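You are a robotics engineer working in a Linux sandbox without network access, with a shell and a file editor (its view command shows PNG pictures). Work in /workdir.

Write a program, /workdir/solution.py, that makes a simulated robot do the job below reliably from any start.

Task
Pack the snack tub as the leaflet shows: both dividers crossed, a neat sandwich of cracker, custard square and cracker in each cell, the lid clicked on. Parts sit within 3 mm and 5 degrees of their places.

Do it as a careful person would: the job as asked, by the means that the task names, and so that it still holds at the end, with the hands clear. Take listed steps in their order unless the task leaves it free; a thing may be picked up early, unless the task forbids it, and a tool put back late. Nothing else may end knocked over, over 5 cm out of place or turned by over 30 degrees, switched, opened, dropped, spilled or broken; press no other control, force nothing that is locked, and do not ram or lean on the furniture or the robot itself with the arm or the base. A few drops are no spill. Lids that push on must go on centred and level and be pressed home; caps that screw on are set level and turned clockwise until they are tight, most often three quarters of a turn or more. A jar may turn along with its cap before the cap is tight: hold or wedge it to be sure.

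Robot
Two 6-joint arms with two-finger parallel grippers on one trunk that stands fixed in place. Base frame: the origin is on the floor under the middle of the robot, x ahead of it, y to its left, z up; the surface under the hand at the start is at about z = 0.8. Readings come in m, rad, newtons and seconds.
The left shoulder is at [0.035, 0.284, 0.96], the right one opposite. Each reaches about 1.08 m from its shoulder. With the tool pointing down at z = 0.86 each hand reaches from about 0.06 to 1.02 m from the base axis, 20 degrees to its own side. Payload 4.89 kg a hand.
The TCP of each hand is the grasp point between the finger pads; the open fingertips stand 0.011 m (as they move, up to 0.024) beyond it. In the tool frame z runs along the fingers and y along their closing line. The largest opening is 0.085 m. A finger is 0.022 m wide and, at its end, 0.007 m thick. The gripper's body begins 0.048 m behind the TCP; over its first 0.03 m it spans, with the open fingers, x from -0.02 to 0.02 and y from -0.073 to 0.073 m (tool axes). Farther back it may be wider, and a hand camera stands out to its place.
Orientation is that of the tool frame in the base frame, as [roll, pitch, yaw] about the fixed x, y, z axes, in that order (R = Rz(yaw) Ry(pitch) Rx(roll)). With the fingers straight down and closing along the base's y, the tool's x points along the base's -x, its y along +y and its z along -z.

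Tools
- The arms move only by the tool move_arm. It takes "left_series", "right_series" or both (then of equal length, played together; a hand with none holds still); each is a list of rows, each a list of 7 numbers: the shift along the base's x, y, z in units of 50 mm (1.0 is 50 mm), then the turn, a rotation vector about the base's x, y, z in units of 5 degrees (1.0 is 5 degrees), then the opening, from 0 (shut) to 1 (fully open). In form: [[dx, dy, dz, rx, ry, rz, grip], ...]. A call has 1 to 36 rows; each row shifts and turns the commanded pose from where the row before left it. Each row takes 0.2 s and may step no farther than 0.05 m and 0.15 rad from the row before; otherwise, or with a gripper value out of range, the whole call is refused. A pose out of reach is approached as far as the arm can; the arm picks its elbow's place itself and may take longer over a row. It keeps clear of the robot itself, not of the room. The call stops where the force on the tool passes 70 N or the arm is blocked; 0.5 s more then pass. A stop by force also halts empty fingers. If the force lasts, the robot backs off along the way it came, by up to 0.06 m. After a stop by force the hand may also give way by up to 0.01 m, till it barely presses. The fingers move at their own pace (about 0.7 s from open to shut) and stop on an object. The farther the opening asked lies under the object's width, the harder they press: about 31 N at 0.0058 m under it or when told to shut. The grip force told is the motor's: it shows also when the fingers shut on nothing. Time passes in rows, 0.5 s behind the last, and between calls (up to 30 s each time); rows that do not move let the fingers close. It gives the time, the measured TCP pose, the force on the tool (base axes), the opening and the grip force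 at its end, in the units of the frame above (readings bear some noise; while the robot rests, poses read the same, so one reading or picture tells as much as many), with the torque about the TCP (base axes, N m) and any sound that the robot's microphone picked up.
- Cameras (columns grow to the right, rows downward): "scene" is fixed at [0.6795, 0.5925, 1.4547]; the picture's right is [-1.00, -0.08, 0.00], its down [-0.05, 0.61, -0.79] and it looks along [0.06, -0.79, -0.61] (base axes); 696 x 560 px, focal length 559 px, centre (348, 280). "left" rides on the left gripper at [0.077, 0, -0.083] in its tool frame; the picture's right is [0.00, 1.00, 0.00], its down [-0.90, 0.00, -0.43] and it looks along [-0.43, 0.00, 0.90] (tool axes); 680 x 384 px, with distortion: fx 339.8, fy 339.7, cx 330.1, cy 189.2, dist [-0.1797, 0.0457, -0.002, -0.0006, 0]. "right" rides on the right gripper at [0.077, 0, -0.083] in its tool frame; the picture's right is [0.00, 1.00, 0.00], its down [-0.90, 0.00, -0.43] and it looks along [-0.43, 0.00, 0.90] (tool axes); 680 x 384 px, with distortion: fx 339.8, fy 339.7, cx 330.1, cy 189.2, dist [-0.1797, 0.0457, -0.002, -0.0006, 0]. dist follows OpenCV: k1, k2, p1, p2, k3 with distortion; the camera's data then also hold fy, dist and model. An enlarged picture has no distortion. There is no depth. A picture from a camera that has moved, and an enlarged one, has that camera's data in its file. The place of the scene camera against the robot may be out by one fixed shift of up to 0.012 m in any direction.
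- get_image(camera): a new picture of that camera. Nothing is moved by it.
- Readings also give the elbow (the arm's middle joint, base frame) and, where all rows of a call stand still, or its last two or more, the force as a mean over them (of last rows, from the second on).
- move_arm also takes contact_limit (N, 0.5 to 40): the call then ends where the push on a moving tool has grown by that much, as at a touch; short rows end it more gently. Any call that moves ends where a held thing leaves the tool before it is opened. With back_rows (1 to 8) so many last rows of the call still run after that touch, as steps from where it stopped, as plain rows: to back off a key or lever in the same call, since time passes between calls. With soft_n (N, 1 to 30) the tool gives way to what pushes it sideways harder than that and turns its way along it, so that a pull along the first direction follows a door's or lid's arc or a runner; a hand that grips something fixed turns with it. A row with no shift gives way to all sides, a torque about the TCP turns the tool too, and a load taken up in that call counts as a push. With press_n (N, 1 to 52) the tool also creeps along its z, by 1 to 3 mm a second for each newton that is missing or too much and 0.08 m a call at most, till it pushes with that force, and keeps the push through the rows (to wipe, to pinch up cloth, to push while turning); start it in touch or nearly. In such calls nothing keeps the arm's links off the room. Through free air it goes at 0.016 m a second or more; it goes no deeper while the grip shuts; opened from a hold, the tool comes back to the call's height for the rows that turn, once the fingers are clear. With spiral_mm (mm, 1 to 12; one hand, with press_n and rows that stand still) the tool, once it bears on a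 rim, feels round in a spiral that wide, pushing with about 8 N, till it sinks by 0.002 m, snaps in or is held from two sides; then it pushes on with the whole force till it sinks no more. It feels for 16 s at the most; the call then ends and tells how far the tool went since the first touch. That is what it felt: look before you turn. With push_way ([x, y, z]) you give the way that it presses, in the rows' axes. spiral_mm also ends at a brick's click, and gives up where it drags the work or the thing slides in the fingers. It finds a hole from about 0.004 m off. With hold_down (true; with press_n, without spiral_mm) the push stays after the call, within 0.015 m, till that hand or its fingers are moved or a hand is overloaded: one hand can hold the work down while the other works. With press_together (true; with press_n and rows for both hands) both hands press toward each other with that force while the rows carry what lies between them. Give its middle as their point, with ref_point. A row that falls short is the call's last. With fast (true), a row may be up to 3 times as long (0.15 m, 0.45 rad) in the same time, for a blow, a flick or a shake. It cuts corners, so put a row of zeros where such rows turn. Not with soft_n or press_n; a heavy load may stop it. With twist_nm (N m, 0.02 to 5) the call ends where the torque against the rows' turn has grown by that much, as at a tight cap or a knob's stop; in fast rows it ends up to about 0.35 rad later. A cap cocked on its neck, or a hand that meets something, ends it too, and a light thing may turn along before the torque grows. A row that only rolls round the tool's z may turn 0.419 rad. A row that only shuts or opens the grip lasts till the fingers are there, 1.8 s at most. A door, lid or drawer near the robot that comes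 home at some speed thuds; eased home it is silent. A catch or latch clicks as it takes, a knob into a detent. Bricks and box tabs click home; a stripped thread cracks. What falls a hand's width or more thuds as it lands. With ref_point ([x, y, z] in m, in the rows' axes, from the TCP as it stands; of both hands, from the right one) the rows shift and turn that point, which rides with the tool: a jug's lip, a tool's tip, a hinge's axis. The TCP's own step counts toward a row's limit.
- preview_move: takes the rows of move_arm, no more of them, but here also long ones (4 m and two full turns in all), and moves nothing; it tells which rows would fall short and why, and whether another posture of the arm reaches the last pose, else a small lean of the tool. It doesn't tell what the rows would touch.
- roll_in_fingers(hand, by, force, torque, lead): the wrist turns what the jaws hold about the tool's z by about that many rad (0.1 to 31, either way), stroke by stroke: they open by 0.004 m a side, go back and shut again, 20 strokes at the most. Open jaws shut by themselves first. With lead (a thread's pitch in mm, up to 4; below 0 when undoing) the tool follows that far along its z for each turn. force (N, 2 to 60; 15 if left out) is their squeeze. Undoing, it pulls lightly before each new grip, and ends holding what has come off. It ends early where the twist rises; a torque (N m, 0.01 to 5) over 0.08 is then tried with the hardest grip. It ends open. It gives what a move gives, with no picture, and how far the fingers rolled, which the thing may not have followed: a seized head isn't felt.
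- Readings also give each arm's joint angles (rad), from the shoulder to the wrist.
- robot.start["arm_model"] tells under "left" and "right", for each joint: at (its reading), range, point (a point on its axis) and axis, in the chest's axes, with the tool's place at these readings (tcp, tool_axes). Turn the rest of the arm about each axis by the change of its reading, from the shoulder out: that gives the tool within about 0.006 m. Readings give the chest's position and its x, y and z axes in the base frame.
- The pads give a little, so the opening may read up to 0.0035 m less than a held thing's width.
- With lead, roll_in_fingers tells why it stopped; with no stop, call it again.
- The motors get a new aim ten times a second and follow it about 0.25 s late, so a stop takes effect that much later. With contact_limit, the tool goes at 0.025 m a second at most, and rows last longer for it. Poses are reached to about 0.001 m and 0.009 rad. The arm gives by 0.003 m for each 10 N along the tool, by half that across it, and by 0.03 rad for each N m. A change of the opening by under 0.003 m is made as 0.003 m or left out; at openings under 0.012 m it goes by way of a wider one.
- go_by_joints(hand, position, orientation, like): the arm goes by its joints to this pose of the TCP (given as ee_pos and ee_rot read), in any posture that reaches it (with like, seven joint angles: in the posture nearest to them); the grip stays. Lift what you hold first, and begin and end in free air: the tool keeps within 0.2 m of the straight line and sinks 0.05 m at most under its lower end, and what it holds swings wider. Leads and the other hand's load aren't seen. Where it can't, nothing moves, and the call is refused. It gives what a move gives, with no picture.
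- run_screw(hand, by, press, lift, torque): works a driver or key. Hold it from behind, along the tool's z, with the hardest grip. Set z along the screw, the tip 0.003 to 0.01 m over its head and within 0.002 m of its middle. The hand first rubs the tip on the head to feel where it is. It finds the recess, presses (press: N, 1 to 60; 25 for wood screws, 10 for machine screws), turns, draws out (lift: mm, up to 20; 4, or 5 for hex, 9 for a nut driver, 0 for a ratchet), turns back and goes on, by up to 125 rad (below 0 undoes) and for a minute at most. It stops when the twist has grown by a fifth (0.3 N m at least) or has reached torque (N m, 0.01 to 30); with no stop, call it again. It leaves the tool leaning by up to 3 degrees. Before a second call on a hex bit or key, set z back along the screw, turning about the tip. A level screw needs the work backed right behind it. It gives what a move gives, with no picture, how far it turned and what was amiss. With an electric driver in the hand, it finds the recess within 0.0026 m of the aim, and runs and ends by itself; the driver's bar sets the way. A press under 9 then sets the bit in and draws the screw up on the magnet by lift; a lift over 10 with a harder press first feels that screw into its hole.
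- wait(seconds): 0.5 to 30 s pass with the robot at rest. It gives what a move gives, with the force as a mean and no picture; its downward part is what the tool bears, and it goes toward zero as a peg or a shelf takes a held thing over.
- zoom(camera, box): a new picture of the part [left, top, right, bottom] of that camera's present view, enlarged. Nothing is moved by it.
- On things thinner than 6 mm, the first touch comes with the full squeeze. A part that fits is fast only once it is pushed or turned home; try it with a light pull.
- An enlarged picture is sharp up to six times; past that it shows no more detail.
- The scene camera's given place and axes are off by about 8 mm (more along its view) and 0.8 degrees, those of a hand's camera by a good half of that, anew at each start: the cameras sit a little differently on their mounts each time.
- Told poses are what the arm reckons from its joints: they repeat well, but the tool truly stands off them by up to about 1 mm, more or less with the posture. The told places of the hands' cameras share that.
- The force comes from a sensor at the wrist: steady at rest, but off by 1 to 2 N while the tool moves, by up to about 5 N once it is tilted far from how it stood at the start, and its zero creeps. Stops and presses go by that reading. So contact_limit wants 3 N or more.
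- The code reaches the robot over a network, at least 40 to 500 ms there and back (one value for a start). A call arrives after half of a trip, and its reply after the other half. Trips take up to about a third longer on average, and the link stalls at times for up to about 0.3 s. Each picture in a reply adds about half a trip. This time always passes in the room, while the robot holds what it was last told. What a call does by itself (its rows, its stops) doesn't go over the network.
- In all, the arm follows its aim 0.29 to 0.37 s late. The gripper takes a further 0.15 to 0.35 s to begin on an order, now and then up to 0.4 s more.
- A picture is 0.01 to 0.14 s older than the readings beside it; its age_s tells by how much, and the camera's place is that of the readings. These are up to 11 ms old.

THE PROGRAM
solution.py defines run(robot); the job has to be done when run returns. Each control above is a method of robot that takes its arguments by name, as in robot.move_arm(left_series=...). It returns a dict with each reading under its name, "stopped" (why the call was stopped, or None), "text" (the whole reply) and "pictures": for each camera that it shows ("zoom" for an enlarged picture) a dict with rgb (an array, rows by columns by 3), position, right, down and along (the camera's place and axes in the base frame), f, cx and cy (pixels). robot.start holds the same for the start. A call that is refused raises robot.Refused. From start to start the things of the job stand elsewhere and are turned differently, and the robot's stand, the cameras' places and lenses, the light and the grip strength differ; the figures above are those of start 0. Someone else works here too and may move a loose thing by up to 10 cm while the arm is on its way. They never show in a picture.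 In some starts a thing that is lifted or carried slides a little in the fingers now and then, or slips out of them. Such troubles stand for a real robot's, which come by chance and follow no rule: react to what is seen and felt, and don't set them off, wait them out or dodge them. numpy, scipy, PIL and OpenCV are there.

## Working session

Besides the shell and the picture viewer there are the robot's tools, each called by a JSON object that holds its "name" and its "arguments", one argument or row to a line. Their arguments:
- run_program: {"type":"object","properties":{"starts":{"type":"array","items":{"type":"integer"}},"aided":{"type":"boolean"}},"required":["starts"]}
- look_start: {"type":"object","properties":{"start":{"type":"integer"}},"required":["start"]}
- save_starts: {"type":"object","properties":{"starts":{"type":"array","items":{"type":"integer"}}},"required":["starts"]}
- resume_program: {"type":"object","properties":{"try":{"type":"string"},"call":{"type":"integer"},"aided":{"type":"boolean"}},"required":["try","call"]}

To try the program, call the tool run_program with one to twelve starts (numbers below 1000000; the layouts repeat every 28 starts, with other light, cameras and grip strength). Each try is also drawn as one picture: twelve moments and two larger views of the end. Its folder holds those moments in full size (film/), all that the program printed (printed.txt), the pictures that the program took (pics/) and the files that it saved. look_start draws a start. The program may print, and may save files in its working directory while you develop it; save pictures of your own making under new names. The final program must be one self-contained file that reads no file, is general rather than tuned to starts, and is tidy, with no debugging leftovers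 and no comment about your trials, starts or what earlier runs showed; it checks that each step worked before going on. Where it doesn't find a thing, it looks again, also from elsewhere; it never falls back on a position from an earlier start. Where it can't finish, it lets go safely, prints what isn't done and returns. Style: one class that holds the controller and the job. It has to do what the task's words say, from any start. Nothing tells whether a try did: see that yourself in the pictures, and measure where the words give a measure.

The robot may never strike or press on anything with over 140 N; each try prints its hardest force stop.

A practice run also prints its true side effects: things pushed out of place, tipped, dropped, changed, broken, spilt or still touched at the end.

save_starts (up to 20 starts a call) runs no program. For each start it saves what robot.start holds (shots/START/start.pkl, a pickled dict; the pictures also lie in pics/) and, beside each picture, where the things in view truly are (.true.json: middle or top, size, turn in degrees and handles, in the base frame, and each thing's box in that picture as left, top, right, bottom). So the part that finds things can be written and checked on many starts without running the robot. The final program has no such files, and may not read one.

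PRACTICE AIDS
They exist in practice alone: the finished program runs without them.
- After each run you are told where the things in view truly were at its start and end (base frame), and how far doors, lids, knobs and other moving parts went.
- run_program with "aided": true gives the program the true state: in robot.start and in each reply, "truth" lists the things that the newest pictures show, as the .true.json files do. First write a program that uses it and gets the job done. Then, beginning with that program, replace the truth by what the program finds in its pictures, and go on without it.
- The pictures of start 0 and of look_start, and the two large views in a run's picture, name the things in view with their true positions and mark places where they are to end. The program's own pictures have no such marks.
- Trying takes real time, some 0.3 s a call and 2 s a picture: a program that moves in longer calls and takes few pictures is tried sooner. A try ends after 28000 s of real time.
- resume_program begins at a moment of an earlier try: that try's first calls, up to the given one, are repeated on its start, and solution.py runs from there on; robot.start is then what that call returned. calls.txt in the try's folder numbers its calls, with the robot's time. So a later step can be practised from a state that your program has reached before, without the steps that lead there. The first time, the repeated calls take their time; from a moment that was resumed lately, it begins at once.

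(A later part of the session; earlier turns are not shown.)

```bash
cd /workdir; cat src/c_fit.py src/d_plan.py
```

```text
# ---------------------------------------------------------------- parts and their looks

def part(name, size, top=0.0, count=1, corner=0.0, bevel=(0, 0), hue=(0, 0), spread=(1, 1), cue=(0, 0, 0)):
    """A box with rounded corners and edges (bevel: top, foot). top: how far over the table to look
    for it; hue: log(R/G), log(G/B) against the table's colour; cue: weights of R, G, B that
    rise from its surroundings into the part."""
    return SimpleNamespace(name=name, size=np.array(size), top=TABLE_Z + top, count=count, corner=corner,
                           bevel=bevel, hue=np.array(hue), spread=np.array(spread), cue=np.array(cue, np.float32),
                           thin=size[1] < 0.01, period=90.0 if size[0] == size[1] else 180.0)


TUB = part("tub", (0.1966, 0.1466, 0.046), 0.030, 1, 0.009, (0.0008, 0.003),
           (-0.105, -0.25), (0.06, 0.10), (-0.25, -0.75, 1))
LID = part("lid", (0.205, 0.155, 0.012), 0.016, 1, 0.013, (0.004, 0.001),
           (-0.60, 0.17), (0.32, 0.20), (-0.7, 1, -0.3))
CRACKER = part("cracker", (0.0609, 0.0609, 0.0056), 0.0194, 8, 0.005, (0.001, 0.0017),
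               (0.09, 0.37), (0.065, 0.16), (0.3, 0.9, -1))
CUSTARD = part("custard square", (0.0569, 0.0569, 0.011), 0.016, 4, 0.004, (0.001, 0.0017),
               (-0.05, 0.27), (0.045, 0.16), (-0.5, 1.2, -0.6))
WHITE = dict(hue=(-0.07, -0.11), spread=(0.05, 0.06), cue=(-0.3, 0.3, 0.6))
LONG = part("long divider", (0.1896, 0.003, 0.030), 0.038, **WHITE)
SHORT = part("short divider", (0.1394, 0.003, 0.030), 0.038, **WHITE)
BOARD = part("board", (0.170, 0.130, 0.008), 0.008, hue=(-0.70, -0.60), spread=(0.40, 0.25))
STAND = part("divider stand", (0.120, 0.095, 0.018), hue=(0.16, 0.23), spread=(0.08, 0.17))


def on_any_ground(kind):
    """The same part, with any step in colour counting as its edge."""
    return SimpleNamespace(**{**vars(kind), "cue": None})


def hues(rgb):
    logs = np.log(np.maximum(rgb, 0) + 3.0)
    return np.stack([logs[..., 0] - logs[..., 1], logs[..., 1] - logs[..., 2]], -1)


def table_colour(views):
    """The commonest beige in the views, with green as 1: it serves as the white point."""
    pixels = np.concatenate([cv2.blur(v.rgb, (5, 5))[::4, ::4][v.clear[::4, ::4] > 0] for v in views])
    found = hues(pixels[(pixels[:, 1] > 80) & (pixels.max(1) < 240)])
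    centre = np.array([0.10, 0.18])
    for width in (0.08, 0.06, 0.04, 0.03, 0.03, 0.03):
        weights = np.exp(-0.5 * (((found - centre) / [0.6 * width, width]) ** 2).sum(1)) + 1e-12
        centre = weights @ found / weights.sum()
    return np.array([np.exp(centre[0]), 1.0, np.exp(-centre[1])], np.float32)


def likeness(view, kind):
    """How well each pixel's colour matches the part, from 0 to 1."""
    if kind.name not in view.cues:
        smooth = cv2.GaussianBlur(view.rgb, (0, 0), 1.0)
        off = (((hues(smooth) - kind.hue) / kind.spread) ** 2).sum(2)
        dark = 0.6 * view.light if kind.thin else 30
        lit = np.clip((smooth.max(2) - dark) / 20, 0, 1)
        view.cues[kind.name] = (lit / (1 + off ** 3)).astype(np.float32)
    return view.cues[kind.name]


def footprint(kind, pose, margin=0.0):
    """The corners of the part's outline on the table."""
    half = kind.size[:2] / 2 + margin
    return apply(pose, [[half[0] * a, half[1] * b, 0] for a, b in ((1, 1), (-1, 1), (-1, -1), (1, -1))])[:, :2]


def distance_to(kind, pose, points):
    """Signed distance of points from a part's box."""
    beyond = abs(apply(inverse(pose), points)) - kind.size / 2
    return np.linalg.norm(np.maximum(beyond, 0), axis=-1) + np.minimum(beyond.max(-1), 0)


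def hide_part(view, kind, pose, margin=3):
    view.clear[silhouette_mask(view, apply(pose, box_corners(-kind.size / 2, kind.size / 2)), margin)] = 0


def mosaic(views, images, grid):
    """The images laid onto a plane, near views weighing most, and where any of them shows it."""
    total, weights = 0.0, 0.0
    for view, image in zip(views, images):
        pixels, local = project(view, grid), apply(inverse(view.pose), grid)
        weight = sample(view.clear, pixels) * (local[..., 2] > 0.02) / (local ** 2).sum(2) ** 3
        weight *= ~is_behind(view, grid, view.screens)
        total, weights = total + sample(image, pixels) * weight, weights + weight
    return (total / (weights + 1e-9)).astype(np.float32), (weights > 0).astype(np.float32)


def propose(views, kind, top, low, high, least):
    """Level poses, with the part's top at that height, where its colour fills its outline."""
    step = 0.0015 if kind.thin else 0.002 if kind.size[0] < 0.1 else 0.004
    middle, radius = np.add(low, high) / 2, np.linalg.norm(np.subtract(high, low)) / 2 + kind.size[0] / 2
    grid = plane_grid(middle - radius, middle + radius, step, top)
    contents = (CRACKER, CUSTARD) if kind is TUB else ()
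    alike, seen = mosaic(views, [likeness(view, kind) + sum(0.5 * likeness(view, food) for food in contents)
                                 for view in views], grid)
    bright, _ = mosaic(views, [view.rgb @ kind.cue / view.light for view in views], grid)
    layers = np.dstack([alike, seen, bright])
    size, hub = len(grid), (len(grid) - 1) / 2
    length, width = (2 * np.round((kind.size[:2] / step - 1) / 2) + 1).astype(int)
    best, best_yaw = np.zeros(seen.shape, np.float32), np.zeros(seen.shape)

    def total(image, rows, columns):
        return cv2.boxFilter(image, -1, (int(columns), int(rows)), normalize=False, borderType=cv2.BORDER_CONSTANT)

    def share(sums):
        return sums[..., 0] / (sums[..., 1] + 0.5)

    for yaw in np.arange(0.0, kind.period, 1.0 if kind.thin else 5.0):
        warp = cv2.getRotationMatrix2D((hub, hub), -yaw, 1.0)
        turned = cv2.warpAffine(layers, warp, (size, size))
        if kind.thin:
            # The top edge is a bright ridge whose white stops at both ends.
            line = cv2.blur(turned[..., 2], (1, 5))
            ridge = np.clip((line - np.maximum(np.roll(line, 3, 1), np.roll(line, -3, 1))) / 0.05, 0, 1)
            body = total(np.dstack([ridge * turned[..., 0], turned[..., 1]]), length, 1)
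            stub, end = total(turned[..., 0] + 0.6 * (1 - turned[..., 1]), 7, 1) / 7, length // 2
            stops = [np.roll(stub, way * (end - 5), 0) - np.roll(stub, way * (end + 6), 0) for way in (1, -1)]
            score = share(body) * (0.75 + 0.75 * np.minimum(*stops))
            cover = body[..., 1] / length
        else:
            body = total(turned, length, width)
            ring = total(turned, length + 8, width + 8) - body
            score = share(body) - share(ring)
            cover = np.minimum(body[..., 1] / (length * width), ring[..., 1] / (8 * (length + width + 8)))
        score = score * np.clip((cover - 0.4) / 0.35, 0, 1) * (0.7 + 0.3 * cover)
        score = cv2.warpAffine(score.astype(np.float32), warp, (size, size), flags=cv2.WARP_INVERSE_MAP)
        best_yaw[score > best] = yaw
        best = np.maximum(best, score)
    best *= ((grid[..., :2] >= low) & (grid[..., :2] <= high)).all(2)
    found = []
    while best.max() > least and len(found) < kind.count + 3:
        i, j = np.unravel_index(best.argmax(), best.shape)
        pose = flat_pose(*grid[i, j, :2], max(top - kind.size[2] / 2, TABLE_Z + kind.size[2] / 2), best_yaw[i, j])
        found.append((float(best[i, j]), pose))
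        best[(abs(apply(inverse(pose), grid)[..., :2]) < np.maximum(0.8 * kind.size[:2], 0.02)).all(2)] = 0
    return found


# ---------------------------------------------------------------- fitting outlines

def outline(view, kind, pose):
    """Points on the part's contour as the camera sees it: place, direction, outward normal, side."""
    eye = apply(inverse(pose), view.pose[:3, 3])
    rows = []
    for side, (axis, sign) in enumerate(((0, 1), (0, -1), (1, 1), (1, -1))):
        other = 1 - axis
        span = max(kind.size[other] / 2 - kind.corner - 0.002, 0.0)
        faces_eye = bool(sign * eye[axis] > kind.size[axis] / 2)
        if kind.thin and faces_eye and axis == 0:
            continue
        faces_eye &= not kind.thin
        half = kind.size / 2 - kind.bevel[faces_eye]
        level = np.sign(eye[2]) * (-1 if faces_eye else 1)
        count = int(np.clip(2 * span / 0.003, 1, 40))
        for offset in np.linspace(-span, span, count) if count > 1 else [0.0]:
            point, way, out = np.zeros(3), np.zeros(3), np.zeros(3)
            point[axis], point[other], point[2] = sign * half[axis], offset, level * half[2]
            way[other], out[axis], out[2] = 1, sign, level
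            rows.append((*point, *way, *out, side, faces_eye, kind.bevel[faces_eye]))
    rows = np.array(rows)
    points, ways, outs = apply(pose, rows[:, :3]), rows[:, 3:6] @ pose[:3, :3].T, rows[:, 6:9] @ pose[:3, :3].T
    normals = np.cross(points - view.pose[:3, 3], ways)
    normals *= (np.sign((normals * outs).sum(1)) / np.linalg.norm(normals, axis=1))[:, None]
    return SimpleNamespace(points=points + rows[:, 11:] * normals, ways=ways, normals=normals,
                           side=rows[:, 9].astype(int), foot=rows[:, 10] > 0)


def edge_profiles(view, kind, edges, offsets):
    """For each contour point, how steeply the part's cue falls at each outward offset."""
    width = 0.001 if kind.corner else 0.0008
    spots = edges.points[:, None] + offsets[None, :, None] * edges.normals[:, None]
    pixels = [project(view, spots + slide * edges.ways[:, None]) for slide in (-width, 0, width)]
    colours = np.mean([sample(view.rgb, p) for p in pixels], 0)
    clear = np.min([sample(view.clear, p) for p in pixels], 0) > 0.99
    clear &= ~is_behind(view, spots, view.screens)
    step = offsets[1] - offsets[0]
    pixel = step / np.median(np.linalg.norm(np.diff(pixels[1], axis=1), axis=2)).clip(1e-3)
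    sigma = max(1.1 * pixel / step, 0.8)
    colours = cv2.GaussianBlur(colours, (2 * int(3 * sigma) + 1, 1), sigma, borderType=cv2.BORDER_REPLICATE)
    steps = -np.gradient(colours, axis=1) * sigma * 2.5 / view.light
    fall = np.linalg.norm(steps, axis=2) / 2 if kind.cue is None else steps @ kind.cue
    clear = cv2.erode(clear.astype(np.uint8), np.ones((1, 2 * int(2 * sigma) + 1))) > 0
    return fall * clear, clear, pixel


def search_pose(views, kind, pose, shift, swing):
    """Slides and turns the outline over the pictures to where most of it lies on edges."""
    shift = np.array([shift, shift, 0.0] if np.isscalar(shift) else shift)
    step = max(shift.max() / 12, 0.0005)
    lever = np.linalg.norm(kind.size[:2]) / 2
    extent = 1.5 * shift.max() + np.radians(swing) * lever + 0.003
    offsets = np.arange(-extent, extent, step / 2)
    slides = [np.arange(-reach, reach + 1e-9, step) for reach in shift]
    turns = np.radians(np.linspace(-swing, swing, 2 * int(np.radians(swing) * lever / step / 1.5) + 1)) if swing else [0]
    trials = np.stack(np.meshgrid(*slides, turns, indexing="ij"), -1).reshape(-1, 4)
    score = np.zeros(len(trials))
    for view in views:
        edges = outline(view, kind, pose)
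        fall, clear, _ = edge_profiles(view, kind, edges, offsets)
        fall = np.tanh(np.maximum(fall, 0) / 0.12) + 0.15 * ~clear
        sides = np.bincount(edges.side)[edges.side]
        swung = (np.cross(pose[:3, 2], edges.points - pose[:3, 3]) * edges.normals).sum(1)
        rates = np.column_stack([edges.normals @ pose[:3, :3], swung])
        for row, rate, weight in zip(fall, rates, np.sqrt(sides.max() / sides)):
            score += weight * np.interp(trials @ rate, offsets, row)
    best = trials[score.argmax()]
    return pose @ flat_pose(*best[:3], np.degrees(best[3]))


def find_edges(view, kind, pose, window, growth=0.0):
    """The contour points with the offset and the trust of the edge found near each."""
    edges = outline(view, kind, pose)
    edges.points += growth * edges.normals
    offsets = np.arange(-window - 0.003, window + 0.003, 0.0002)
    fall, clear, pixel = edge_profiles(view, kind, edges, offsets)
    window = max(window, 1.5 * pixel)
    index = (fall * np.exp(-0.5 * (offsets / window) ** 2))[:, 1:-1].argmax(1) + 1
    rows = np.arange(len(fall))
    for _ in range(4):
        index = np.clip(index + np.sign(fall[rows, index + 1] - fall[rows, index - 1]).astype(int)
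                        * (fall[rows, index] < np.maximum(fall[rows, index + 1], fall[rows, index - 1])),
                        1, len(offsets) - 2)
    before, peak, after = fall[rows, index - 1], fall[rows, index], fall[rows, index + 1]
    edges.offset = offsets[index] + 0.0001 * (before - after) / np.minimum(before - 2 * peak + after, -1e-9)
    edges.visible = clear[:, abs(offsets) < 0.0008].all(1)
    found = edges.visible & (peak > 0.02) & (peak >= np.maximum(before, after)) & (before * after > 0)
    edges.offset[~found] = 0
    edges.found, edges.pixel, edges.strength = found, pixel, np.tanh(peak / 0.12)
    edges.trust = found * np.clip(peak / 0.08, 0, 1) * np.where(edges.foot, 0.5, 1.0) / max(0.4 * pixel, 0.0002)
    return edges


def freedom(x=1e-6, y=1e-6, z=1e-6, roll=1e-6, pitch=1e-6, yaw=1e-6):
    """How far a pose may be expected to be off along and about the part's own axes."""
    return np.array([x, y, z, roll, pitch, yaw])


LEVEL = freedom(0.02, 0.02, yaw=0.3)
FREE = freedom(0.02, 0.02, 0.01, 0.2, 0.2, 0.3)


def fit_pose(views, kind, pose, spread, shift=0.0, swing=0.0):
    """Fits the part's outline to the pictures. spread is its freedom; shift and swing widen the
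    search. The outline may also grow or shrink a little, since light and blur shift all edges alike."""
    prior, growth, spread = pose, 0.0, np.append(spread, 0.0003)
    if np.any(shift):
        pose = search_pose(views, kind, pose, shift, swing)
    loose = spread[3:5].max() > 0.05 or spread[2] > 0.003
    for window in ((0.003, 0.002) if loose else ()) + (0.0015, 0.001, 0.0007):
        found = [find_edges(view, kind, pose, window, growth) for view in views]
        points, normals, offsets, trust = (np.concatenate([getattr(e, key) for e in found])
                                           for key in ("points", "normals", "offset", "trust"))
        pixel = np.concatenate([np.full(len(e.points), e.pixel) for e in found])
        local, facing = apply(inverse(pose), points), normals @ pose[:3, :3]
        rates = np.column_stack([facing, np.cross(local, facing), np.ones(len(local))])
        drift = inverse(prior) @ pose
        drift = np.concatenate([drift[:3, 3], Rotation.from_matrix(drift[:3, :3]).as_rotvec(), [growth]])
        twist = np.zeros(7)
        for scale in (2.0, 1.0, 0.6, 0.4):
            miss = (offsets - rates @ twist) / np.maximum(scale * window, 0.6 * pixel)
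            weights = 0.25 * trust ** 2 / (1 + miss ** 2) ** 2
            normal = rates.T @ (rates * weights[:, None]) + np.diag(spread ** -2.0)
            twist = np.linalg.solve(normal, rates.T @ (weights * offsets) - drift / spread ** 2)
        pose, growth = pose @ small_move(twist[:6]), growth + twist[6]
    miss = offsets - rates @ twist
    visible, hit, strength = (np.concatenate([getattr(e, key) for e in found]) for key in ("visible", "found", "strength"))
< truncated lines 267-307 >
...lse (0.04, 8)))
            sure = fit.support > (0.48 if score > 0.55 else 0.58)
        else:
            rough = fit_pose(showing, kind, pose, FREE, 0.008, 6).pose if kind is LID else pose
            fit = fit_loose(showing, kind, rough, 0.004 * (kind is not LID), 5)
            sure = fit.support > 0.45
        if sure and fit.seen > 0.25:
            found.append((fit.support + score, fit.pose))
    poses = []
    for _, pose in sorted(found, key=lambda item: -item[0]):
        if all(gap(pose, other) > 0.03 for other in poses):
            poses.append(pose)
    return poses


def colour_evidence(view, kind, grid, solids, others):
    """For points in space, how far the view speaks for (+) or against (-) the part being there.
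    Other parts of its kind explain their own colour, and solids may hide it."""
    alike = likeness(view, kind).copy()
    for pose in others:
        explained = silhouette_mask(view, apply(pose, box_corners(-kind.size / 2, kind.size / 2)), 3)
        alike[explained] = np.minimum(alike[explained], 0.5)
    points = grid.reshape(len(grid), -1, 3)
    evidence = sample(cv2.GaussianBlur((alike - 0.4) * view.clear, (0, 0), 3), project(view, points))
    return np.where(is_behind(view, points, solids), np.maximum(evidence, 0), evidence).reshape(grid.shape[:-1])


def surface(kind):
    """Points spread over a part's six faces, with the outward area that each stands for."""
    counts = np.clip(np.round(kind.size / 0.009), 1, 10).astype(int)
    points, areas = [], []
    for axis in range(3):
        for side in (1, -1):
            ticks = [[side / 2] if k == axis else (np.arange(count) + 0.5) / count - 0.5 for k, count in enumerate(counts)]
            face = np.stack(np.meshgrid(*ticks), -1).reshape(-1, 3) * kind.size
            points += list(face)
            areas += [side * np.eye(3)[axis] * kind.size.prod() / kind.size[axis] / len(face)] * len(face)
    return np.array(points), np.array(areas)


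def search_fallen(views, kind, spot, solids, others):
    """Finds a part that lies at any slant near a spot: a swarm of poses climbs toward those whose
    silhouettes best cover its colour, and the outline fit picks among them. None if nothing shows."""
    step, reach = (0.0025, 0.11) if kind.size[0] < 0.1 else (0.004, 0.19)
    low = np.array([spot[0] - reach, spot[1] - reach, TABLE_Z - 0.01])
    shape = np.array([2 * reach, 2 * reach, 0.04 + 0.4 * reach]) // step
    grid = low + step * np.moveaxis(np.indices(shape.astype(int)), 0, -1)
    evidence = np.stack([colour_evidence(view, kind, grid, solids, others) for view in views], -1)
    sunk = np.any([distance_to(other, at, grid) < -0.002 for other, at in solids], 0)
    evidence[sunk] = -0.4
    seeds = np.maximum(evidence.mean(-1), 0).ravel() ** 3
    if not seeds.any():
        return None
    points, areas = surface(kind)
    eyes = np.array([view.pose[:3, 3] for view in views])

    def merit(positions, rotations):
        axes = rotations.as_matrix().transpose(0, 2, 1)
        cells = np.clip(np.round((positions[:, None] + points @ axes - low) / step), 0, shape - 1).astype(int)
        sights = eyes - positions[:, None]
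        sights /= np.linalg.norm(sights, axis=2, keepdims=True) ** 3
        return (evidence[tuple(cells.T)].swapaxes(0, 1) * np.maximum(areas @ axes @ sights.transpose(0, 2, 1), 0)).sum((1, 2))

    random = np.random.default_rng(0)
    positions = grid.reshape(-1, 3)[random.choice(len(seeds), 4000, p=seeds / seeds.sum())]
    rotations = Rotation.from_euler("zxz", random.random((4000, 3)) ** [1, 2, 1] * [360, 90, 360], degrees=True)
    best = np.argsort(-merit(positions, rotations))[:60]
    for spread in np.geomspace(0.007, 0.0007, 24):
        parents = np.repeat(best, 20)
        jumps = random.normal(0, spread, (len(parents), 6)) * (np.arange(len(parents)) % 20 > 0)[:, None]
        positions = positions[parents] + jumps[:, :3]
        rotations = Rotation.from_rotvec(jumps[:, 3:] * 2 / kind.size[0]) * rotations[parents]
        merits = merit(positions, rotations)
        best = merits.reshape(-1, 20).argmax(1) + np.arange(0, len(parents), 20)
        best = best[np.argsort(-merits[best])][:max(len(best) - 3, 8)]
    fits = []
    for position, axes in zip(positions[best], rotations[best].as_matrix()):
        pose = pose_of(position, axes if axes[2, 2] > 0 else axes @ turn("x", 180))
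        fits.append(fit_loose(views, kind, fit_pose(views, kind, pose, FREE).pose))
    fits = [fit for fit in fits if fit.seen > 0.2 and all(np.linalg.norm((fit.pose - at)[:3, 3]) > 0.004 for at in others)]
    return max(fits, key=lambda fit: fit.strength, default=None)


def end_offset(view, kind, pose):
    """How far along its x a divider, seen end-on over the blue tub, lies from the pose."""
    way = np.sign(apply(inverse(pose), view.pose[:3, 3])[0])
    offsets = np.arange(-0.020, 0.014, 0.0002)
    spots = [[[way * (kind.size[0] / 2 + offset), aside, -kind.size[2] / 2] for offset in offsets]
             for aside in (-0.007, 0.007, -0.001, 0.0, 0.001)]
    cue = sample(view.rgb, project(view, apply(pose, spots))) @ [0.5, 0.5, -0.8]
    contrast = cue[2:].max(0) - cue[:2].mean(0)
    body = np.median(contrast[:30])
    if body < 0.06 * view.light:
        return 0.0
    return way * offsets[np.cumsum(np.clip(contrast / body, 0, 1) - 0.5).argmax()]


# ---------------------------------------------------------------- reach

ARM_BASE = {"right": np.array([0.06, -0.42, 0.96]), "left": np.array([0.06, 0.42, 0.96])}
LONGEST_SPAN = 0.808
WIDEST_YAW = 128.0
CAMERA = pose_of([0.077, 0.0, -0.083], turn("y", -25.486) @ turn("z", 90))


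def span(hand, positions, rotation):
    """How far upper arm and forearm must span for the tool to stand at each position."""
    along = rotation[:, 2]
    wrist = np.asarray(positions) - 0.242 * along - ARM_BASE[hand]
    aside = np.arcsin(0.134 / np.hypot(wrist[..., 0], wrist[..., 1])) * (1 if hand == "right" else -1)
    heading = np.arctan2(wrist[..., 1], wrist[..., 0]) - aside
    ahead = np.stack([np.cos(heading), np.sin(heading), 0 * heading], -1)
    link = np.cross(along, np.cross(UP, ahead))
    wrist = wrist - 0.1 * link / np.linalg.norm(link, axis=-1, keepdims=True)
    return np.hypot((wrist * ahead).sum(-1), wrist[..., 2])


def reaches(hand, tool):
    return abs(tool_yaw(tool)) < WIDEST_YAW and span(hand, tool[:3, 3], tool[:3, :3]) <= LONGEST_SPAN


def drawn_in(hand, tool):
    """The pose, moved toward the arm's base as far as it is out of reach."""
    inward = (ARM_BASE[hand] - tool[:3, 3]) * [1, 1, 0]
    while (excess := span(hand, tool[:3, 3], tool[:3, :3]) - LONGEST_SPAN - 0.002) > 0:
        tool = shifted(tool, inward / np.linalg.norm(inward) * (excess + 0.0002))
    return tool


def viewpoint(target, yaw, lean, distance, roll=0.0):
    """The tool pose whose camera looks at the target from that distance."""
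    camera = pose_of(target, tool_rotation(yaw, lean, roll) @ CAMERA[:3, :3])
    return camera @ pose_of([0, 0, -distance]) @ inverse(CAMERA)


# ---------------------------------------------------------------- places and grasps

RIM_Z = TABLE_Z + TUB.size[2]
TUB_FLOOR, TUB_WALL, RIB_HEIGHT = 0.0036, 0.003, 0.022
FINGER_DEPTH = 0.0384
LEANS = (0.0, 5.0, 10.0, 15.0, 20.0)
ROUGH_LEANS = (30.0, -10.0, -20.0, -30.0, -40.0, -50.0, -60.0)
HANDLE = np.array([0.071, 0.014, 0.016])
RACK = part("rack", (0.340, 0.135, 0.014))
SLAT = part("slat", (0.038, RACK.size[1], RACK.size[2]))
SLAT_PLACES = (-0.135, -0.045, 0.045, 0.135)
TABLE = part("table", (4.0, 4.0, 0.1)), pose_of([0, 0, TABLE_Z - 0.05])
HAND_BOXES = [((-0.020, 0, -0.078), (0.020, 0.073, -0.048)), ((-0.045, 0, -0.250), (0.045, 0.060, -0.078)),
              ((0.030, 0, -0.120), (0.100, 0.025, -0.068))]
WALLS = [(part("wall", (TUB.size[axis], TUB_WALL, TUB.size[2])),
          flat_pose(0, 0, 0, 90 * axis) @ pose_of([0, side * (TUB.size[1 - axis] - TUB_WALL) / 2, 0]))
         for axis in (0, 1) for side in (1, -1)]
WALLS += [(part("floor", (*TUB.size[:2], TUB_FLOOR)), pose_of([0, 0, (TUB_FLOOR - TUB.size[2]) / 2]))]


def place_in_tub(kind, x, y, over_floor, yaw):
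    """A part's place in the tub's frame. The fingers close along the place's y."""
    return flat_pose(x, y, TUB_FLOOR + over_floor + (kind.size[2] - TUB.size[2]) / 2, yaw)


CELLS = [(x, y) for y in (0.036, -0.036) for x in (-0.0485, 0.0485)]
LAYERS = [(CRACKER, 0.0), (CUSTARD, CRACKER.size[2]), (CRACKER, CRACKER.size[2] + CUSTARD.size[2])]
STEPS = [(LONG, place_in_tub(LONG, 0, 0, 0, 0)), (SHORT, place_in_tub(SHORT, 0, 0, 0, 90))]
STEPS += [(kind, place_in_tub(kind, x, y, height, 90)) for kind, height in LAYERS for x, y in CELLS]
STEPS += [(LID, place_in_tub(LID, 0, 0, 0.034, 0))]


def is_at(kind, pose, goal, share=1.0):
    """Whether a part sits at its goal, within that share of the tolerance."""
    off = inverse(goal) @ pose
    return gap(pose, goal) < 0.0025 * share and abs(wrap(yaw_of(off), kind.period)) < 4 * share \
        and -0.0045 < off[2, 3] < 0.0025 and tilt_of(off) < 4


def grasp(tips, yaw, lean, width, ready, squeezes, release, cost=0.0):
    """tool: the tool's pose in the part's frame; then the openings before, in and after the grip."""
    tool = pose_of(tips, tool_rotation(yaw, lean)) @ pose_of([0, 0, -tip_length(width)])
    return SimpleNamespace(tool=tool, width=width, ready=ready, squeezes=squeezes, release=release,
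                           cost=cost + abs(lean) / 10)


def grasps(kind, rough=False):
    """The ways to hold a part; its symmetric turns come on top. Rough ones only serve to move it aside."""
    half = kind.size / 2
    for lean in LEANS + ROUGH_LEANS * rough:
        corner = 0.011 * np.sin(np.radians(abs(lean)))
        if kind is CRACKER or kind is CUSTARD:
            width = kind.size[1]
            squeezes = (0.0575,) if kind is CRACKER else np.arange(0.0554, 0.051, -0.0005)
            heights = [(0.0003 + corner / 2, 0.0), (0.0008 + corner, 0.6)] if kind is CRACKER else [(0.002 + corner, 0.0)]
            for height, dear in heights + [(half[2] - corner, 1.0), (2 * half[2] - 0.0035, 3.0)] * rough:
                for along in (0.0,) + (0.01, -0.01, 0.02, -0.02) * rough:
                    for room, cost in ((0.0085, 0.0), (0.0045, 0.5)):
                        yield grasp([along, 0, height - half[2]], 0, lean, width, width + room, squeezes,
                                    width + 0.003, cost + dear + 100 * abs(along))
        elif kind is LID:
            yield grasp([0, 0, corner + 0.002 + half[2]], 90, lean, HANDLE[0], MAX_OPENING, (0.0,), 0.080)
        elif kind.thin:
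            # Held off its middle, so that the camera sees the near end and the fingers miss the crossing.
            yield grasp([-0.030 if kind is LONG else -0.020, 0, 0.001], 0, lean, kind.size[1], 0.022, (0.0,), 0.016)
        else:
            for yaw, wall in ((0, half[1] - TUB_WALL / 2), (90, half[0] - TUB_WALL / 2)):
                for side in (1, -1):
                    for along in (0.0, 0.035, -0.035):
                        tips = turn("z", yaw) @ [along, side * wall, half[2] - 0.016]
                        yield grasp(tips, yaw, lean, TUB_WALL, 0.022, (0.0,), 0.018, 20 * abs(along) + yaw / 300)


def turns_of(pose, period):
    return [pose @ flat_pose(0, 0, 0, angle) for angle in np.arange(0, 360, period)]


def underside(kind, pose):
    return apply(pose, box_corners(-kind.size / 2, kind.size / 2))[:, 2].min()


def top_of(kind, pose):
    return 2 * pose[2, 3] - underside(kind, pose) + HANDLE[2] * (kind is LID)


def over_rim(kind, pose):
    """The part's pose just clear of the tub's rim."""
    return shifted(pose, UP * max(RIM_Z + 0.005 - underside(kind, pose), 0.0))


def way_in(kind, start, goal, tub):
    """Shifts from the goal to the waypoints by which food comes to its cell, square over a long wall."""
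    (x, y), (goal_x, goal_y) = (apply(inverse(tub), pose[:3, 3])[:2] for pose in (start, goal))
    if kind.period > 90.0 or flat_gap(kind, goal, TUB, tub) > 0 or flat_gap(kind, start, TUB, tub) < 0:
        return []
    side = np.sign(y if abs(y) > 0.04 else apply(inverse(tub), ARM_BASE["right"])[1]) * (TUB.size[1] / 2 + 0.05)
    spots = [(x, side)] * bool(y / side < 1) + [(goal_x, side)]
    return [tub[:3, :2] @ [a - goal_x, b - goal_y] for a, b in spots]


def next_offset(misses):
    """The likeliest sideways offset of a groove, given the offsets at which it was missed."""
    offsets = np.linspace(-0.004, 0.004, 81)
    belief = np.exp(-0.5 * (offsets / 0.0013) ** 2)
    for miss in misses:
        belief *= 1 - 0.9 * np.exp(-0.5 * ((offsets - miss) / 0.0007) ** 4)
    return offsets[belief.argmax()]


def clearance(tool, opening, solids):
    """The least gap between the hand and any of the solids; below zero where they overlap."""
    if not solids:
        return np.inf
    boxes = np.array(finger_boxes(opening) + HAND_BOXES)
    boxes = np.concatenate([boxes, boxes * [1, -1, 1]])
    poses = np.array([inverse(tool) @ pose for _, pose in solids])
    theirs = poses[:, :3, :3].swapaxes(1, 2)
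    ours = np.broadcast_to(np.eye(3), theirs.shape)
    axes = np.concatenate([ours, theirs, np.cross(ours[:, :, None], theirs[:, None]).reshape(-1, 9, 3)], 1) + 1e-12
    axes = (axes / np.linalg.norm(axes, axis=2, keepdims=True)).swapaxes(1, 2)
    reach = abs(boxes[:, 1] - boxes[:, 0]) @ abs(axes) + np.array([[kind.size] for kind, _ in solids]) @ abs(theirs @ axes)
    return (abs((boxes.mean(1) - poses[:, None, :3, 3]) @ axes) - reach / 2).max(2).min()


def rim_points(kind, pose, margin=0.0):
    """Points all round a part's outline, at the height of its middle."""
    corners = footprint(kind, pose, margin)
    points = np.linspace(corners, np.roll(corners, 1, 0), 12).reshape(-1, 2)
    return np.column_stack([points, np.full(len(points), pose[2, 3])])


def flat_gap(kind, pose, other_kind, other):
    """The gap between two parts as seen from above; below zero where they overlap."""
    a, b = flat_pose(*pose[:2, 3], 0, yaw_of(pose)), flat_pose(*other[:2, 3], 0, yaw_of(other))
    return min(distance_to(other_kind, b, rim_points(kind, a)).min(), distance_to(kind, a, rim_points(other_kind, b)).min())


def packing_effort(hand, tub, shifts):
    """For the tub moved by each shift, how much the tool must lean to get to all its places."""
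    needs = []
    for kind, place in STEPS[:6] + STEPS[-1:]:
        need = np.full(len(shifts), np.inf)
        for goal in turns_of(over_rim(kind, tub @ place), 180):
            for hold in grasps(kind):
                tool = goal @ hold.tool
                if abs(tool_yaw(tool)) < WIDEST_YAW - 8:
                    within = span(hand, tool[:3, 3] + shifts, tool[:3, :3]) < LONGEST_SPAN - 0.006
                    need[within] = np.minimum(need[within], hold.cost)
        needs.append(need)
    return np.max(needs, 0) + np.mean(needs, 0)
```

```bash
cd /workdir; sed -n 262,312p src/c_fit.py; sed -n 1,330p src/e_job.py
```

```text
            normal = rates.T @ (rates * weights[:, None]) + np.diag(spread ** -2.0)
            twist = np.linalg.solve(normal, rates.T @ (weights * offsets) - drift / spread ** 2)
        pose, growth = pose @ small_move(twist[:6]), growth + twist[6]
    miss = offsets - rates @ twist
    visible, hit, strength = (np.concatenate([getattr(e, key) for e in found]) for key in ("visible", "found", "strength"))
    agree = hit & (abs(miss) < np.maximum(0.0007, pixel))
    return SimpleNamespace(pose=pose, seen=visible.mean(), support=agree.sum() / max(visible.sum(), 1),
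                           strength=strength[agree].sum() / max(visible.sum(), 1), growth=growth)


def fit_loose(views, kind, pose, shift=0.0, swing=0.0):
    """Fits a part that may lie aslant; one that is nearly level is taken to be level."""
    fit = fit_pose(views, kind, pose, FREE, shift, swing)
    tilt = tilt_of(fit.pose)
    if tilt > 8:
        return fit
    level = fit_pose(views, kind, flat_pose(*fit.pose[:3, 3], yaw_of(fit.pose)), freedom(0.02, 0.02, 0.01, yaw=0.3))
    return level if tilt < 3.5 or level.support > fit.support - 0.03 else fit


def in_sight(view, kind, pose):
    """The share of the part's top that the view shows."""
    spots = apply(pose, plane_grid(-kind.size / 2, kind.size / 2 + 1e-6, kind.size[0] / 6, kind.size[2] / 2))
    return float(np.mean(sample(view.clear, project(view, spots)) * (apply(inverse(view.pose), spots)[..., 2] > 0.02)))


def in_stand(views, pose):
    """Whether the stand's wood shows on either side of a divider."""
    grid = apply(pose, plane_grid((-0.045, -0.02), (0.045, 0.02), 0.002, -0.005))
    return mosaic(views, [likeness(view, STAND) for view in views], grid)[0].mean() > 0.2


def detect(views, kind, low, high, last=None):
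    """Poses of the parts of this kind that the views show in that area, the surest first.
    last: a pose where one was before."""
    proposals = propose(views, kind, kind.top, low, high, 0.1 if kind is TUB else 0.4)
    if kind is LID:
        proposals += propose(views, kind, TABLE_Z + 0.052, low, high, 0.4)
    found = []
    for score, pose in [(0.5, last)] * (last is not None) + proposals:
        showing = [view for view in views if in_sight(view, kind, pose) > 0.4] or views
        if kind.thin:
            fit = fit_pose(showing, kind, pose, LEVEL, 0.012, 2)
            sure = fit.support > 0.3 and in_stand(showing, fit.pose)
        elif kind is TUB:
            fit = fit_pose(showing, kind, pose, LEVEL, *((0.005, 2) if pose is last else (0.04, 8)))
            sure = fit.support > (0.48 if score > 0.55 else 0.58)
        else:
            rough = fit_pose(showing, kind, pose, FREE, 0.008, 6).pose if kind is LID else pose
            fit = fit_loose(showing, kind, rough, 0.004 * (kind is not LID), 5)
            sure = fit.support > 0.45


# ---------------------------------------------------------------- the robot

PACKER, HELPER = "right", "left"
PARTS = (TUB, LID, CRACKER, CUSTARD, LONG, SHORT)
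BENCH = (np.array([0.45, -0.80]), np.array([1.08, 0.45]))
PARKED = {"right": (0.46, -0.50, 1.08), "left": (0.46, 0.50, 1.08)}
OVERVIEW = {"right": [(0.62, -0.10, 0), (0.82, -0.12, 12), (0.82, -0.45, 12), (0.60, -0.45, 0)],
            "left": [(0.62, 0.15, 0), (0.82, 0.15, 12)]}
CALIBRATION_VIEWS = [(0, -25, 0.20, 0), (0, 0, 0.24, 0), (80, -10, 0.22, 0), (40, -15, 0.30, 15),
                     (0, 15, 0.30, 0), (-40, -15, 0.30, -15), (-80, -10, 0.22, 0)]
STEEP_VIEWS = [(80, -15), (70, -8), (50, 0), (25, 0), (25, 10), (25, 20)]
SLANTED_VIEWS = [(100, 10), (80, 10), (60, 10), (40, 15)]
TRAVEL_Z = 0.885
STEEPEST_TOOL = 45.0
ATTEMPTS = 12
NUDGE_OPENING = 0.03
WRIST_SENSOR = 0.15
TOUCH_FORCE, TOUCH_TORQUE = 2.0, 0.07
NUDGES = [(reach * x, reach * y, reach * y) for reach in (0.001, 0.002, 0.003)
          for x, y in ((0, 1), (0, -1), (1, 0), (-1, 0), (1, 1), (-1, -1), (1, -1), (-1, 1))]


class SnackPacker:
    """The arms' controller and the packing job.

    All poses are kept as the hand cameras see them. A LookupError means that a thing is not
    where or as it was thought to be and is answered by looking again; a RuntimeError ends the job.
    """

    def __init__(self, robot):
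        self.robot, self.reply = robot, robot.start
        self.hands = {name: SimpleNamespace(tool=self.told_pose(name), opening=MAX_OPENING, load=None,
                                            seat=None, rise=0.0, white=np.ones(3, np.float32))
                      for name in ARM_BASE}
        self.known = {kind.name: [] for kind in PARTS}
        self.fixtures = {}
        self.tub_views = []
        self.packed = []
        self.failed_grasps = []
        self.stray = None
        self.clicked = False

    # ------------------------------------------------------------ moving

    def told_pose(self, hand):
        rotation = Rotation.from_euler("xyz", self.reply[hand + "_ee_rot"]).as_matrix()
        return pose_of(self.reply[hand + "_ee_pos"], rotation)

    def tool(self, hand):
        """Where the tool stands: as the last picture told it, and moved by the rows since."""
        return self.hands[hand].tool

    def play(self, hand, rows, **options):
        """Plays rows of shifts and turns; True if they ran to their end."""
        arm = self.hands[hand]
        for first in range(0, len(rows), 36):
            batch = np.array(rows[first:first + 36])
            series = np.column_stack([batch[:, :3] / 0.05, np.degrees(batch[:, 3:]) / 5,
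                                      np.full(len(batch), arm.opening / MAX_OPENING)])
            self.reply = self.robot.move_arm(**{hand + "_series": series.tolist()}, **options)
            if self.reply["stopped"]:
                arm.tool = shifted(self.told_pose(hand), arm.rise * UP)
                return False
            for row in batch:
                arm.tool = twisted(arm.tool, row)
        return True

    def glide(self, hand, *poses, step=0.04, **options):
        """Runs the tool along straight lines through the poses, in whole steps of the arm's
        resolution; True if it arrived."""
        rows, at = [], self.tool(hand)
        for goal in poses:
            start, twist = at, np.round(twist_between(at, goal) / RESOLUTION) * RESOLUTION
            count = max(np.linalg.norm(twist[:3]) / step, np.linalg.norm(twist[3:]) / min(0.13, 5 * step), 1)
            for share in np.linspace(0, 1, int(np.ceil(count)) + 1)[1:]:
                next_pose = drawn_in(hand, twisted(start, share * twist))
                rows.append(twist_between(at, next_pose))
                at = next_pose
        return self.play(hand, rows + [np.zeros(6)], **options)

    def move(self, hand, *poses, **options):
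        if not self.glide(hand, *poses, **options):
            raise LookupError("the arm was stopped: " + str(self.reply["stopped"]))

    def travel(self, hand, goal, height=TRAVEL_Z, **options):
        """Goes up, over and down; wide turns are made nearer to the robot and never through its back."""
        start = self.tool(hand)
        if gap(start, goal) < 0.01 and abs(tool_yaw(goal) - tool_yaw(start)) < 10:
            return self.move(hand, goal, **options)
        way = [shifted(pose, UP * max(height - pose[2, 3], 0.0)) for pose in (start, goal)]
        swing = tool_yaw(goal) - tool_yaw(start)
        if abs(swing) > 100:
            way.insert(1, pose_of((way[0][:3, 3] + way[1][:3, 3]) / 2 - [0.05, 0, 0], turn("z", swing / 2) @ start[:3, :3]))
        return self.move(hand, *way, goal, **options)

    def set_opening(self, hand, opening):
        """Moves the fingers alone and gives the opening that they came to."""
        self.hands[hand].opening = opening
        for _ in range(3):
            if self.play(hand, [np.zeros(6)]):
                break
        return self.reply[hand + "_gripper_width"]

    def lift_clear(self, hand, height=TRAVEL_Z, step=0.008):
        self.move(hand, shifted(self.tool(hand), max(height - self.tool(hand)[2, 3], 0.0) * UP), step=step)

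    def park(self, hand):
        self.travel(hand, pose_of(PARKED[hand], tool_rotation(0)), 1.05)

    def take_turn(self, hand):
        """Clears the other arm out of this one's way."""
        other = HELPER if hand == PACKER else PACKER
        if np.linalg.norm(self.tool(other)[:3, 3] - PARKED[other]) > 0.02:
            self.park(other)

    # ------------------------------------------------------------ seeing

    def look(self, hand):
        """A new view from the hand. It also renews the pose of the tool and of what it holds."""
        arm = self.hands[hand]
        picture = self.robot.get_image(camera=hand)["pictures"][hand]
        view = make_view(picture, np.eye(4) if arm.seat is None else arm.seat, arm.rise)
        view.rgb /= arm.white
        view.screens = [(kind, tub @ place) for kind, place in self.packed[:2] for tub in self.known[TUB.name]]
        arm.tool = view.told @ inverse(CAMERA)
        hide_fingers(view, arm.tool, self.reply[hand + "_gripper_width"], 16 if arm.seat is None else 5)
        if arm.load:
            self.measure_load(view, arm.tool, arm.load)
        return view

    def measure_load(self, view, tool, load):
        """Fits the held part: first as the pads must have set it, then as it may have slid in them."""
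        kind, pose = load.kind, tool @ load.pose
        if kind.thin or kind is TUB:
            fit = fit_pose([view], kind, pose, freedom(y=0.002, yaw=0.02))
            pose = fit.pose if fit.support > 0.8 else pose
        elif kind is LID:
            fit = fit_pose([view], on_any_ground(kind), pose, freedom(0.002, 0.003, yaw=0.02))
            slid = fit_pose([view], on_any_ground(kind), pose, freedom(0.002, 0.01, 0.005, 0.1, yaw=0.02), (0, 0.008, 0.01))
            pose = slid.pose if slid.strength > fit.strength + 0.12 else fit.pose
        else:
            fit = fit_pose([view], on_any_ground(kind), pose, freedom(x=0.003))
            along = fit_pose([view], on_any_ground(kind), pose, freedom(x=0.01), (0.008, 0, 0))
            down = fit_pose([view], on_any_ground(kind), shifted(pose, -0.005 * UP), freedom(z=0.01), (0, 0, 0.006))
            if along.strength > fit.strength + 0.12:
                fit = along
            if down.strength > fit.strength + 0.07 and (pose - down.pose)[2, 3] > 0.0018:
                fit = down
            if fit is down or fit is along: print("   slid?", kind.name, ((inverse(pose) @ fit.pose)[:3, 3] * 1e3).round(1), round(fit.strength, 2))
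            pose = fit.pose if fit.strength > 0.2 else pose
        load.pose = inverse(tool) @ pose
        hide_part(view, kind, pose)

    def look_round(self, hand, target, distance, slanted=False):
        """Two views of a point from opposite sides, as steep as the arm's reach allows, or three slanted ones."""
        heading = np.degrees(np.arctan2(*(target - ARM_BASE[hand])[1::-1]))
        if not self.hands[hand].load:
            self.hands[hand].opening = MAX_OPENING
        for swing, lean in SLANTED_VIEWS if slanted else STEEP_VIEWS:
            poses = [viewpoint(target, np.clip(heading + side * swing, -120, 120), lean, distance)
                     for side in (-1, 1) + (0,) * slanted]
            if all(gap(pose, drawn_in(hand, pose)) < 0.015 for pose in poses):
                break
        views = []
        for pose in sorted(poses, key=lambda pose: abs(tool_yaw(pose) - tool_yaw(self.tool(hand)))):
            self.travel(hand, pose)
            views.append(self.look(hand))
        return views

    def scan(self, hand, count=None, yaw=0.0):
        self.take_turn(hand)
        views = []
        for x, y, lean in OVERVIEW[hand][:count]:
            self.travel(hand, pose_of([x, y, 1.08], tool_rotation(yaw, lean)))
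            views.append(self.look(hand))
        return views

    def calibrate(self, hand):
        """Finds the camera's white point and seat, and the table's height, from views of the crackers."""
        arm = self.hands[hand]
        for count, yaw in ((2, 0), (None, 30), (None, -30)):
            arm.white = np.ones(3, np.float32)
            views = self.scan(hand, count, yaw)
            arm.white = table_colour(views)
            for view in views:
                view.rgb /= arm.white
            crackers = [pose[:3, 3] for _, pose in propose(views, CRACKER, CRACKER.top, *BENCH, least=0.5)]
            if len(crackers) < 4:
                continue
            middle = np.mean(sorted(crackers, key=lambda spot: np.linalg.norm(spot - ARM_BASE[hand]))[:4], 0)
            middle[2] = CRACKER.top
            views = []
            for yaw, lean, distance, roll in CALIBRATION_VIEWS:
                self.travel(hand, viewpoint(middle, yaw, lean, distance, roll))
                views.append(self.look(hand))
            solved = solve_seat(views, middle)
            heights = solved.points[abs(solved.points[:, 2] - CRACKER.top) < 0.006, 2] if solved else []
            if len(heights) > 15:
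                arm.seat, arm.rise = solved.seat, CRACKER.top - np.median(heights)
                return
        raise RuntimeError(f"the {hand} camera could not be calibrated")

    def survey(self, attempt):
        """Looks over the whole bench, from another side at each attempt, and lists what lies on it."""
        for hand, arm in self.hands.items():
            if arm.seat is None:
                self.calibrate(hand)
        yaw = (0, 30, -30)[attempt % 3]
        views = self.scan(HELPER, yaw=yaw) + self.scan(PACKER, yaw=yaw)
        self.notice(views, TUB, *BENCH)
        for view in views:
            hide_part(view, TUB, self.tub, 4)
        for kind in PARTS[1:]:
            self.known[kind.name] = []
            stands = [at[:2, 3] for at in self.fixture(STAND) + self.known[LONG.name]]
            if not (kind.thin and stands and self.notice(views, kind, stands[0] - 0.1, stands[0] + 0.1)):
                self.notice(views, kind, *BENCH)
            for view in views if kind is LONG and self.known[LONG.name] else ():
                hide_part(view, LONG, self.known[LONG.name][0])
        self.find_fixtures(views)

    def fixture(self, kind):
        return [pose for other, pose in self.fixtures.values() if other is kind]

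    def find_fixtures(self, views):
        """The board by its colour; the rack and the stand by what they carry."""
        def box_round(kind, points):
            (x, y), size, yaw = cv2.minAreaRect(np.float32(points))
            self.fixtures[kind.name] = kind, flat_pose(x, y, TABLE_Z + kind.size[2] / 2, yaw + 90 * (size[1] > size[0]))

        grid = plane_grid(*BENCH, 0.002, BOARD.top)
        blue = (mosaic(views, [likeness(view, BOARD) for view in views], grid)[0] > 0.6).astype(np.uint8)
        blue = cv2.morphologyEx(blue, cv2.MORPH_OPEN, np.ones((3, 3)))
        count, labels, stats, _ = cv2.connectedComponentsWithStats(cv2.dilate(blue, np.ones((15, 15))))
        if count > 1:
            largest = labels == 1 + stats[1:, cv2.CC_STAT_AREA].argmax()
            box_round(BOARD, grid[largest & (blue > 0)][:, :2])
        racked = [pose for pose in self.known[CRACKER.name] if abs(pose[2, 3] - CRACKER.top + 0.003) < 0.007]
        if len(racked) > 6 and not self.fixture(RACK):
            box_round(RACK, np.concatenate([footprint(CRACKER, pose) for pose in racked]))
        dividers = [footprint(kind, pose) for kind in (LONG, SHORT) for pose in self.known[kind.name]]
        if dividers and not self.fixture(STAND):
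            box_round(STAND, np.concatenate(dividers))

    def packed_poses(self, kind):
        return [self.tub @ place for other, place in self.packed if other is kind]

    def count_left(self, kind):
        return kind.count - len(self.packed_poses(kind))

    def notice(self, views, kind, low, high):
        """Renews the list of loose parts of one kind from what the views show of an area."""
        def is_packed(pose):
            return any(gap(pose, at) < 0.015 and pose[2, 3] < at[2, 3] + 0.0025 for at in self.packed_poses(kind))

        def should_show(pose):
            inside = (pose[:2, 3] > low + 0.01).all() and (pose[:2, 3] < high - 0.01).all()
            return inside and any(in_sight(view, kind, pose) > 0.9 for view in views)

        left = self.count_left(kind)
        last = self.tub if kind is TUB and self.known[TUB.name] else None
        found = [pose for pose in detect(views, kind, low, high, last) if kind.period > 90.0 or not is_packed(pose)][:left]
        unseen = [pose for pose in self.known[kind.name]
                  if not should_show(pose) and all(gap(pose, other) > 0.04 for other in found)]
        if found and last is not None:
            found = [min(turns_of(found[0], 180), key=lambda pose: abs(wrap(yaw_of(pose) - yaw_of(last))))]
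        self.known[kind.name] = (found + unseen)[:left]
        return found

    def locate(self, hand, kind, guess):
        """Measures the part nearest to a guessed pose from close views; looks farther if need be."""
        near = 0.19 if kind.size[0] < 0.1 else 0.24
        for distance in (near, near, 0.33, near):
            target = guess[:3, 3]
            views = self.look_round(hand, target, distance)
            if kind.thin:
                for view in views:
                    hide_part(view, TUB, self.tub, 4)
            found = self.notice(views, kind, target[:2] - 0.13, target[:2] + 0.13)
            pose = min(found, key=lambda pose: gap(pose, guess), default=None)
            there = pose is not None and gap(pose, guess) < 0.03
            if kind is not TUB and not kind.thin and not (there and fit_pose(views, kind, pose, freedom()).support > 0.85):
                views += self.look_round(hand, target, near + 0.05, slanted=True)
                fallen = self.find_fallen(views, kind, guess, pose if there else None)
                if fallen is not None:
                    return fallen, views
            if there and distance == near:
                if kind is TUB:
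                    self.tub_views = views
                return pose, views
            guess = guess if pose is None else pose
        raise LookupError(f"no {kind.name} is where one was seen")

    def find_fallen(self, views, kind, guess, doubtful):
        """The pose of a part that lies aslant near the guess, if it fits better than a doubtful one."""
        others = [pose for pose in self.known[kind.name] if pose is not doubtful and pose is not guess]
        fit = search_fallen(views, kind, guess[:3, 3], self.solids(kind, guess), others + self.packed_poses(kind))
        print("  fallen?", kind.name, fit and (fit.pose[:3, 3].round(4), round(tilt_of(fit.pose)), round(fit.support, 2)))
        if not fit or fit.support < (0.6 if doubtful is None else fit_loose(views, kind, doubtful).support):
            return None
        self.known[kind.name] = ([fit.pose] + others)[:self.count_left(kind)]
        return fit.pose

    @property
    def tub(self):
        if not self.known[TUB.name]:
            raise LookupError("the tub is not in sight")
        return self.known[TUB.name][0]

    def track_tub(self, hand, view):
        """Checks the tub in a view and finds it anew if it was moved. True if it stayed."""
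        fit = fit_pose([view], TUB, self.tub, freedom(0.001, 0.001, yaw=0.01))
        if fit.support > 0.6 and gap(fit.pose, self.tub) < 0.0015:
            self.known[TUB.name] = [fit_pose(self.tub_views + [view], TUB, self.tub, LEVEL).pose]
            return True
        self.locate(hand, TUB, self.tub)
        return False

    def obstacles(self, kind, pose):
        """All that stands on the table, except the part at that pose."""
        loose = [(other, at) for other in PARTS for at in self.known[other.name] if other is not kind or gap(at, pose) > 0.01]
        return loose + list(self.fixtures.values())

    def solids(self, kind, pose):
        """The table and the boxes that make up the obstacles near a part."""
        boxes = [(other, at) for other, at in self.obstacles(kind, pose) if other is not TUB and other is not RACK]
        boxes += [(other, self.tub @ place) for other, place in WALLS * (kind is not TUB) + self.packed]
        boxes += [(SLAT, rack @ pose_of([x, 0, 0])) for rack in self.fixture(RACK) for x in SLAT_PLACES]
```

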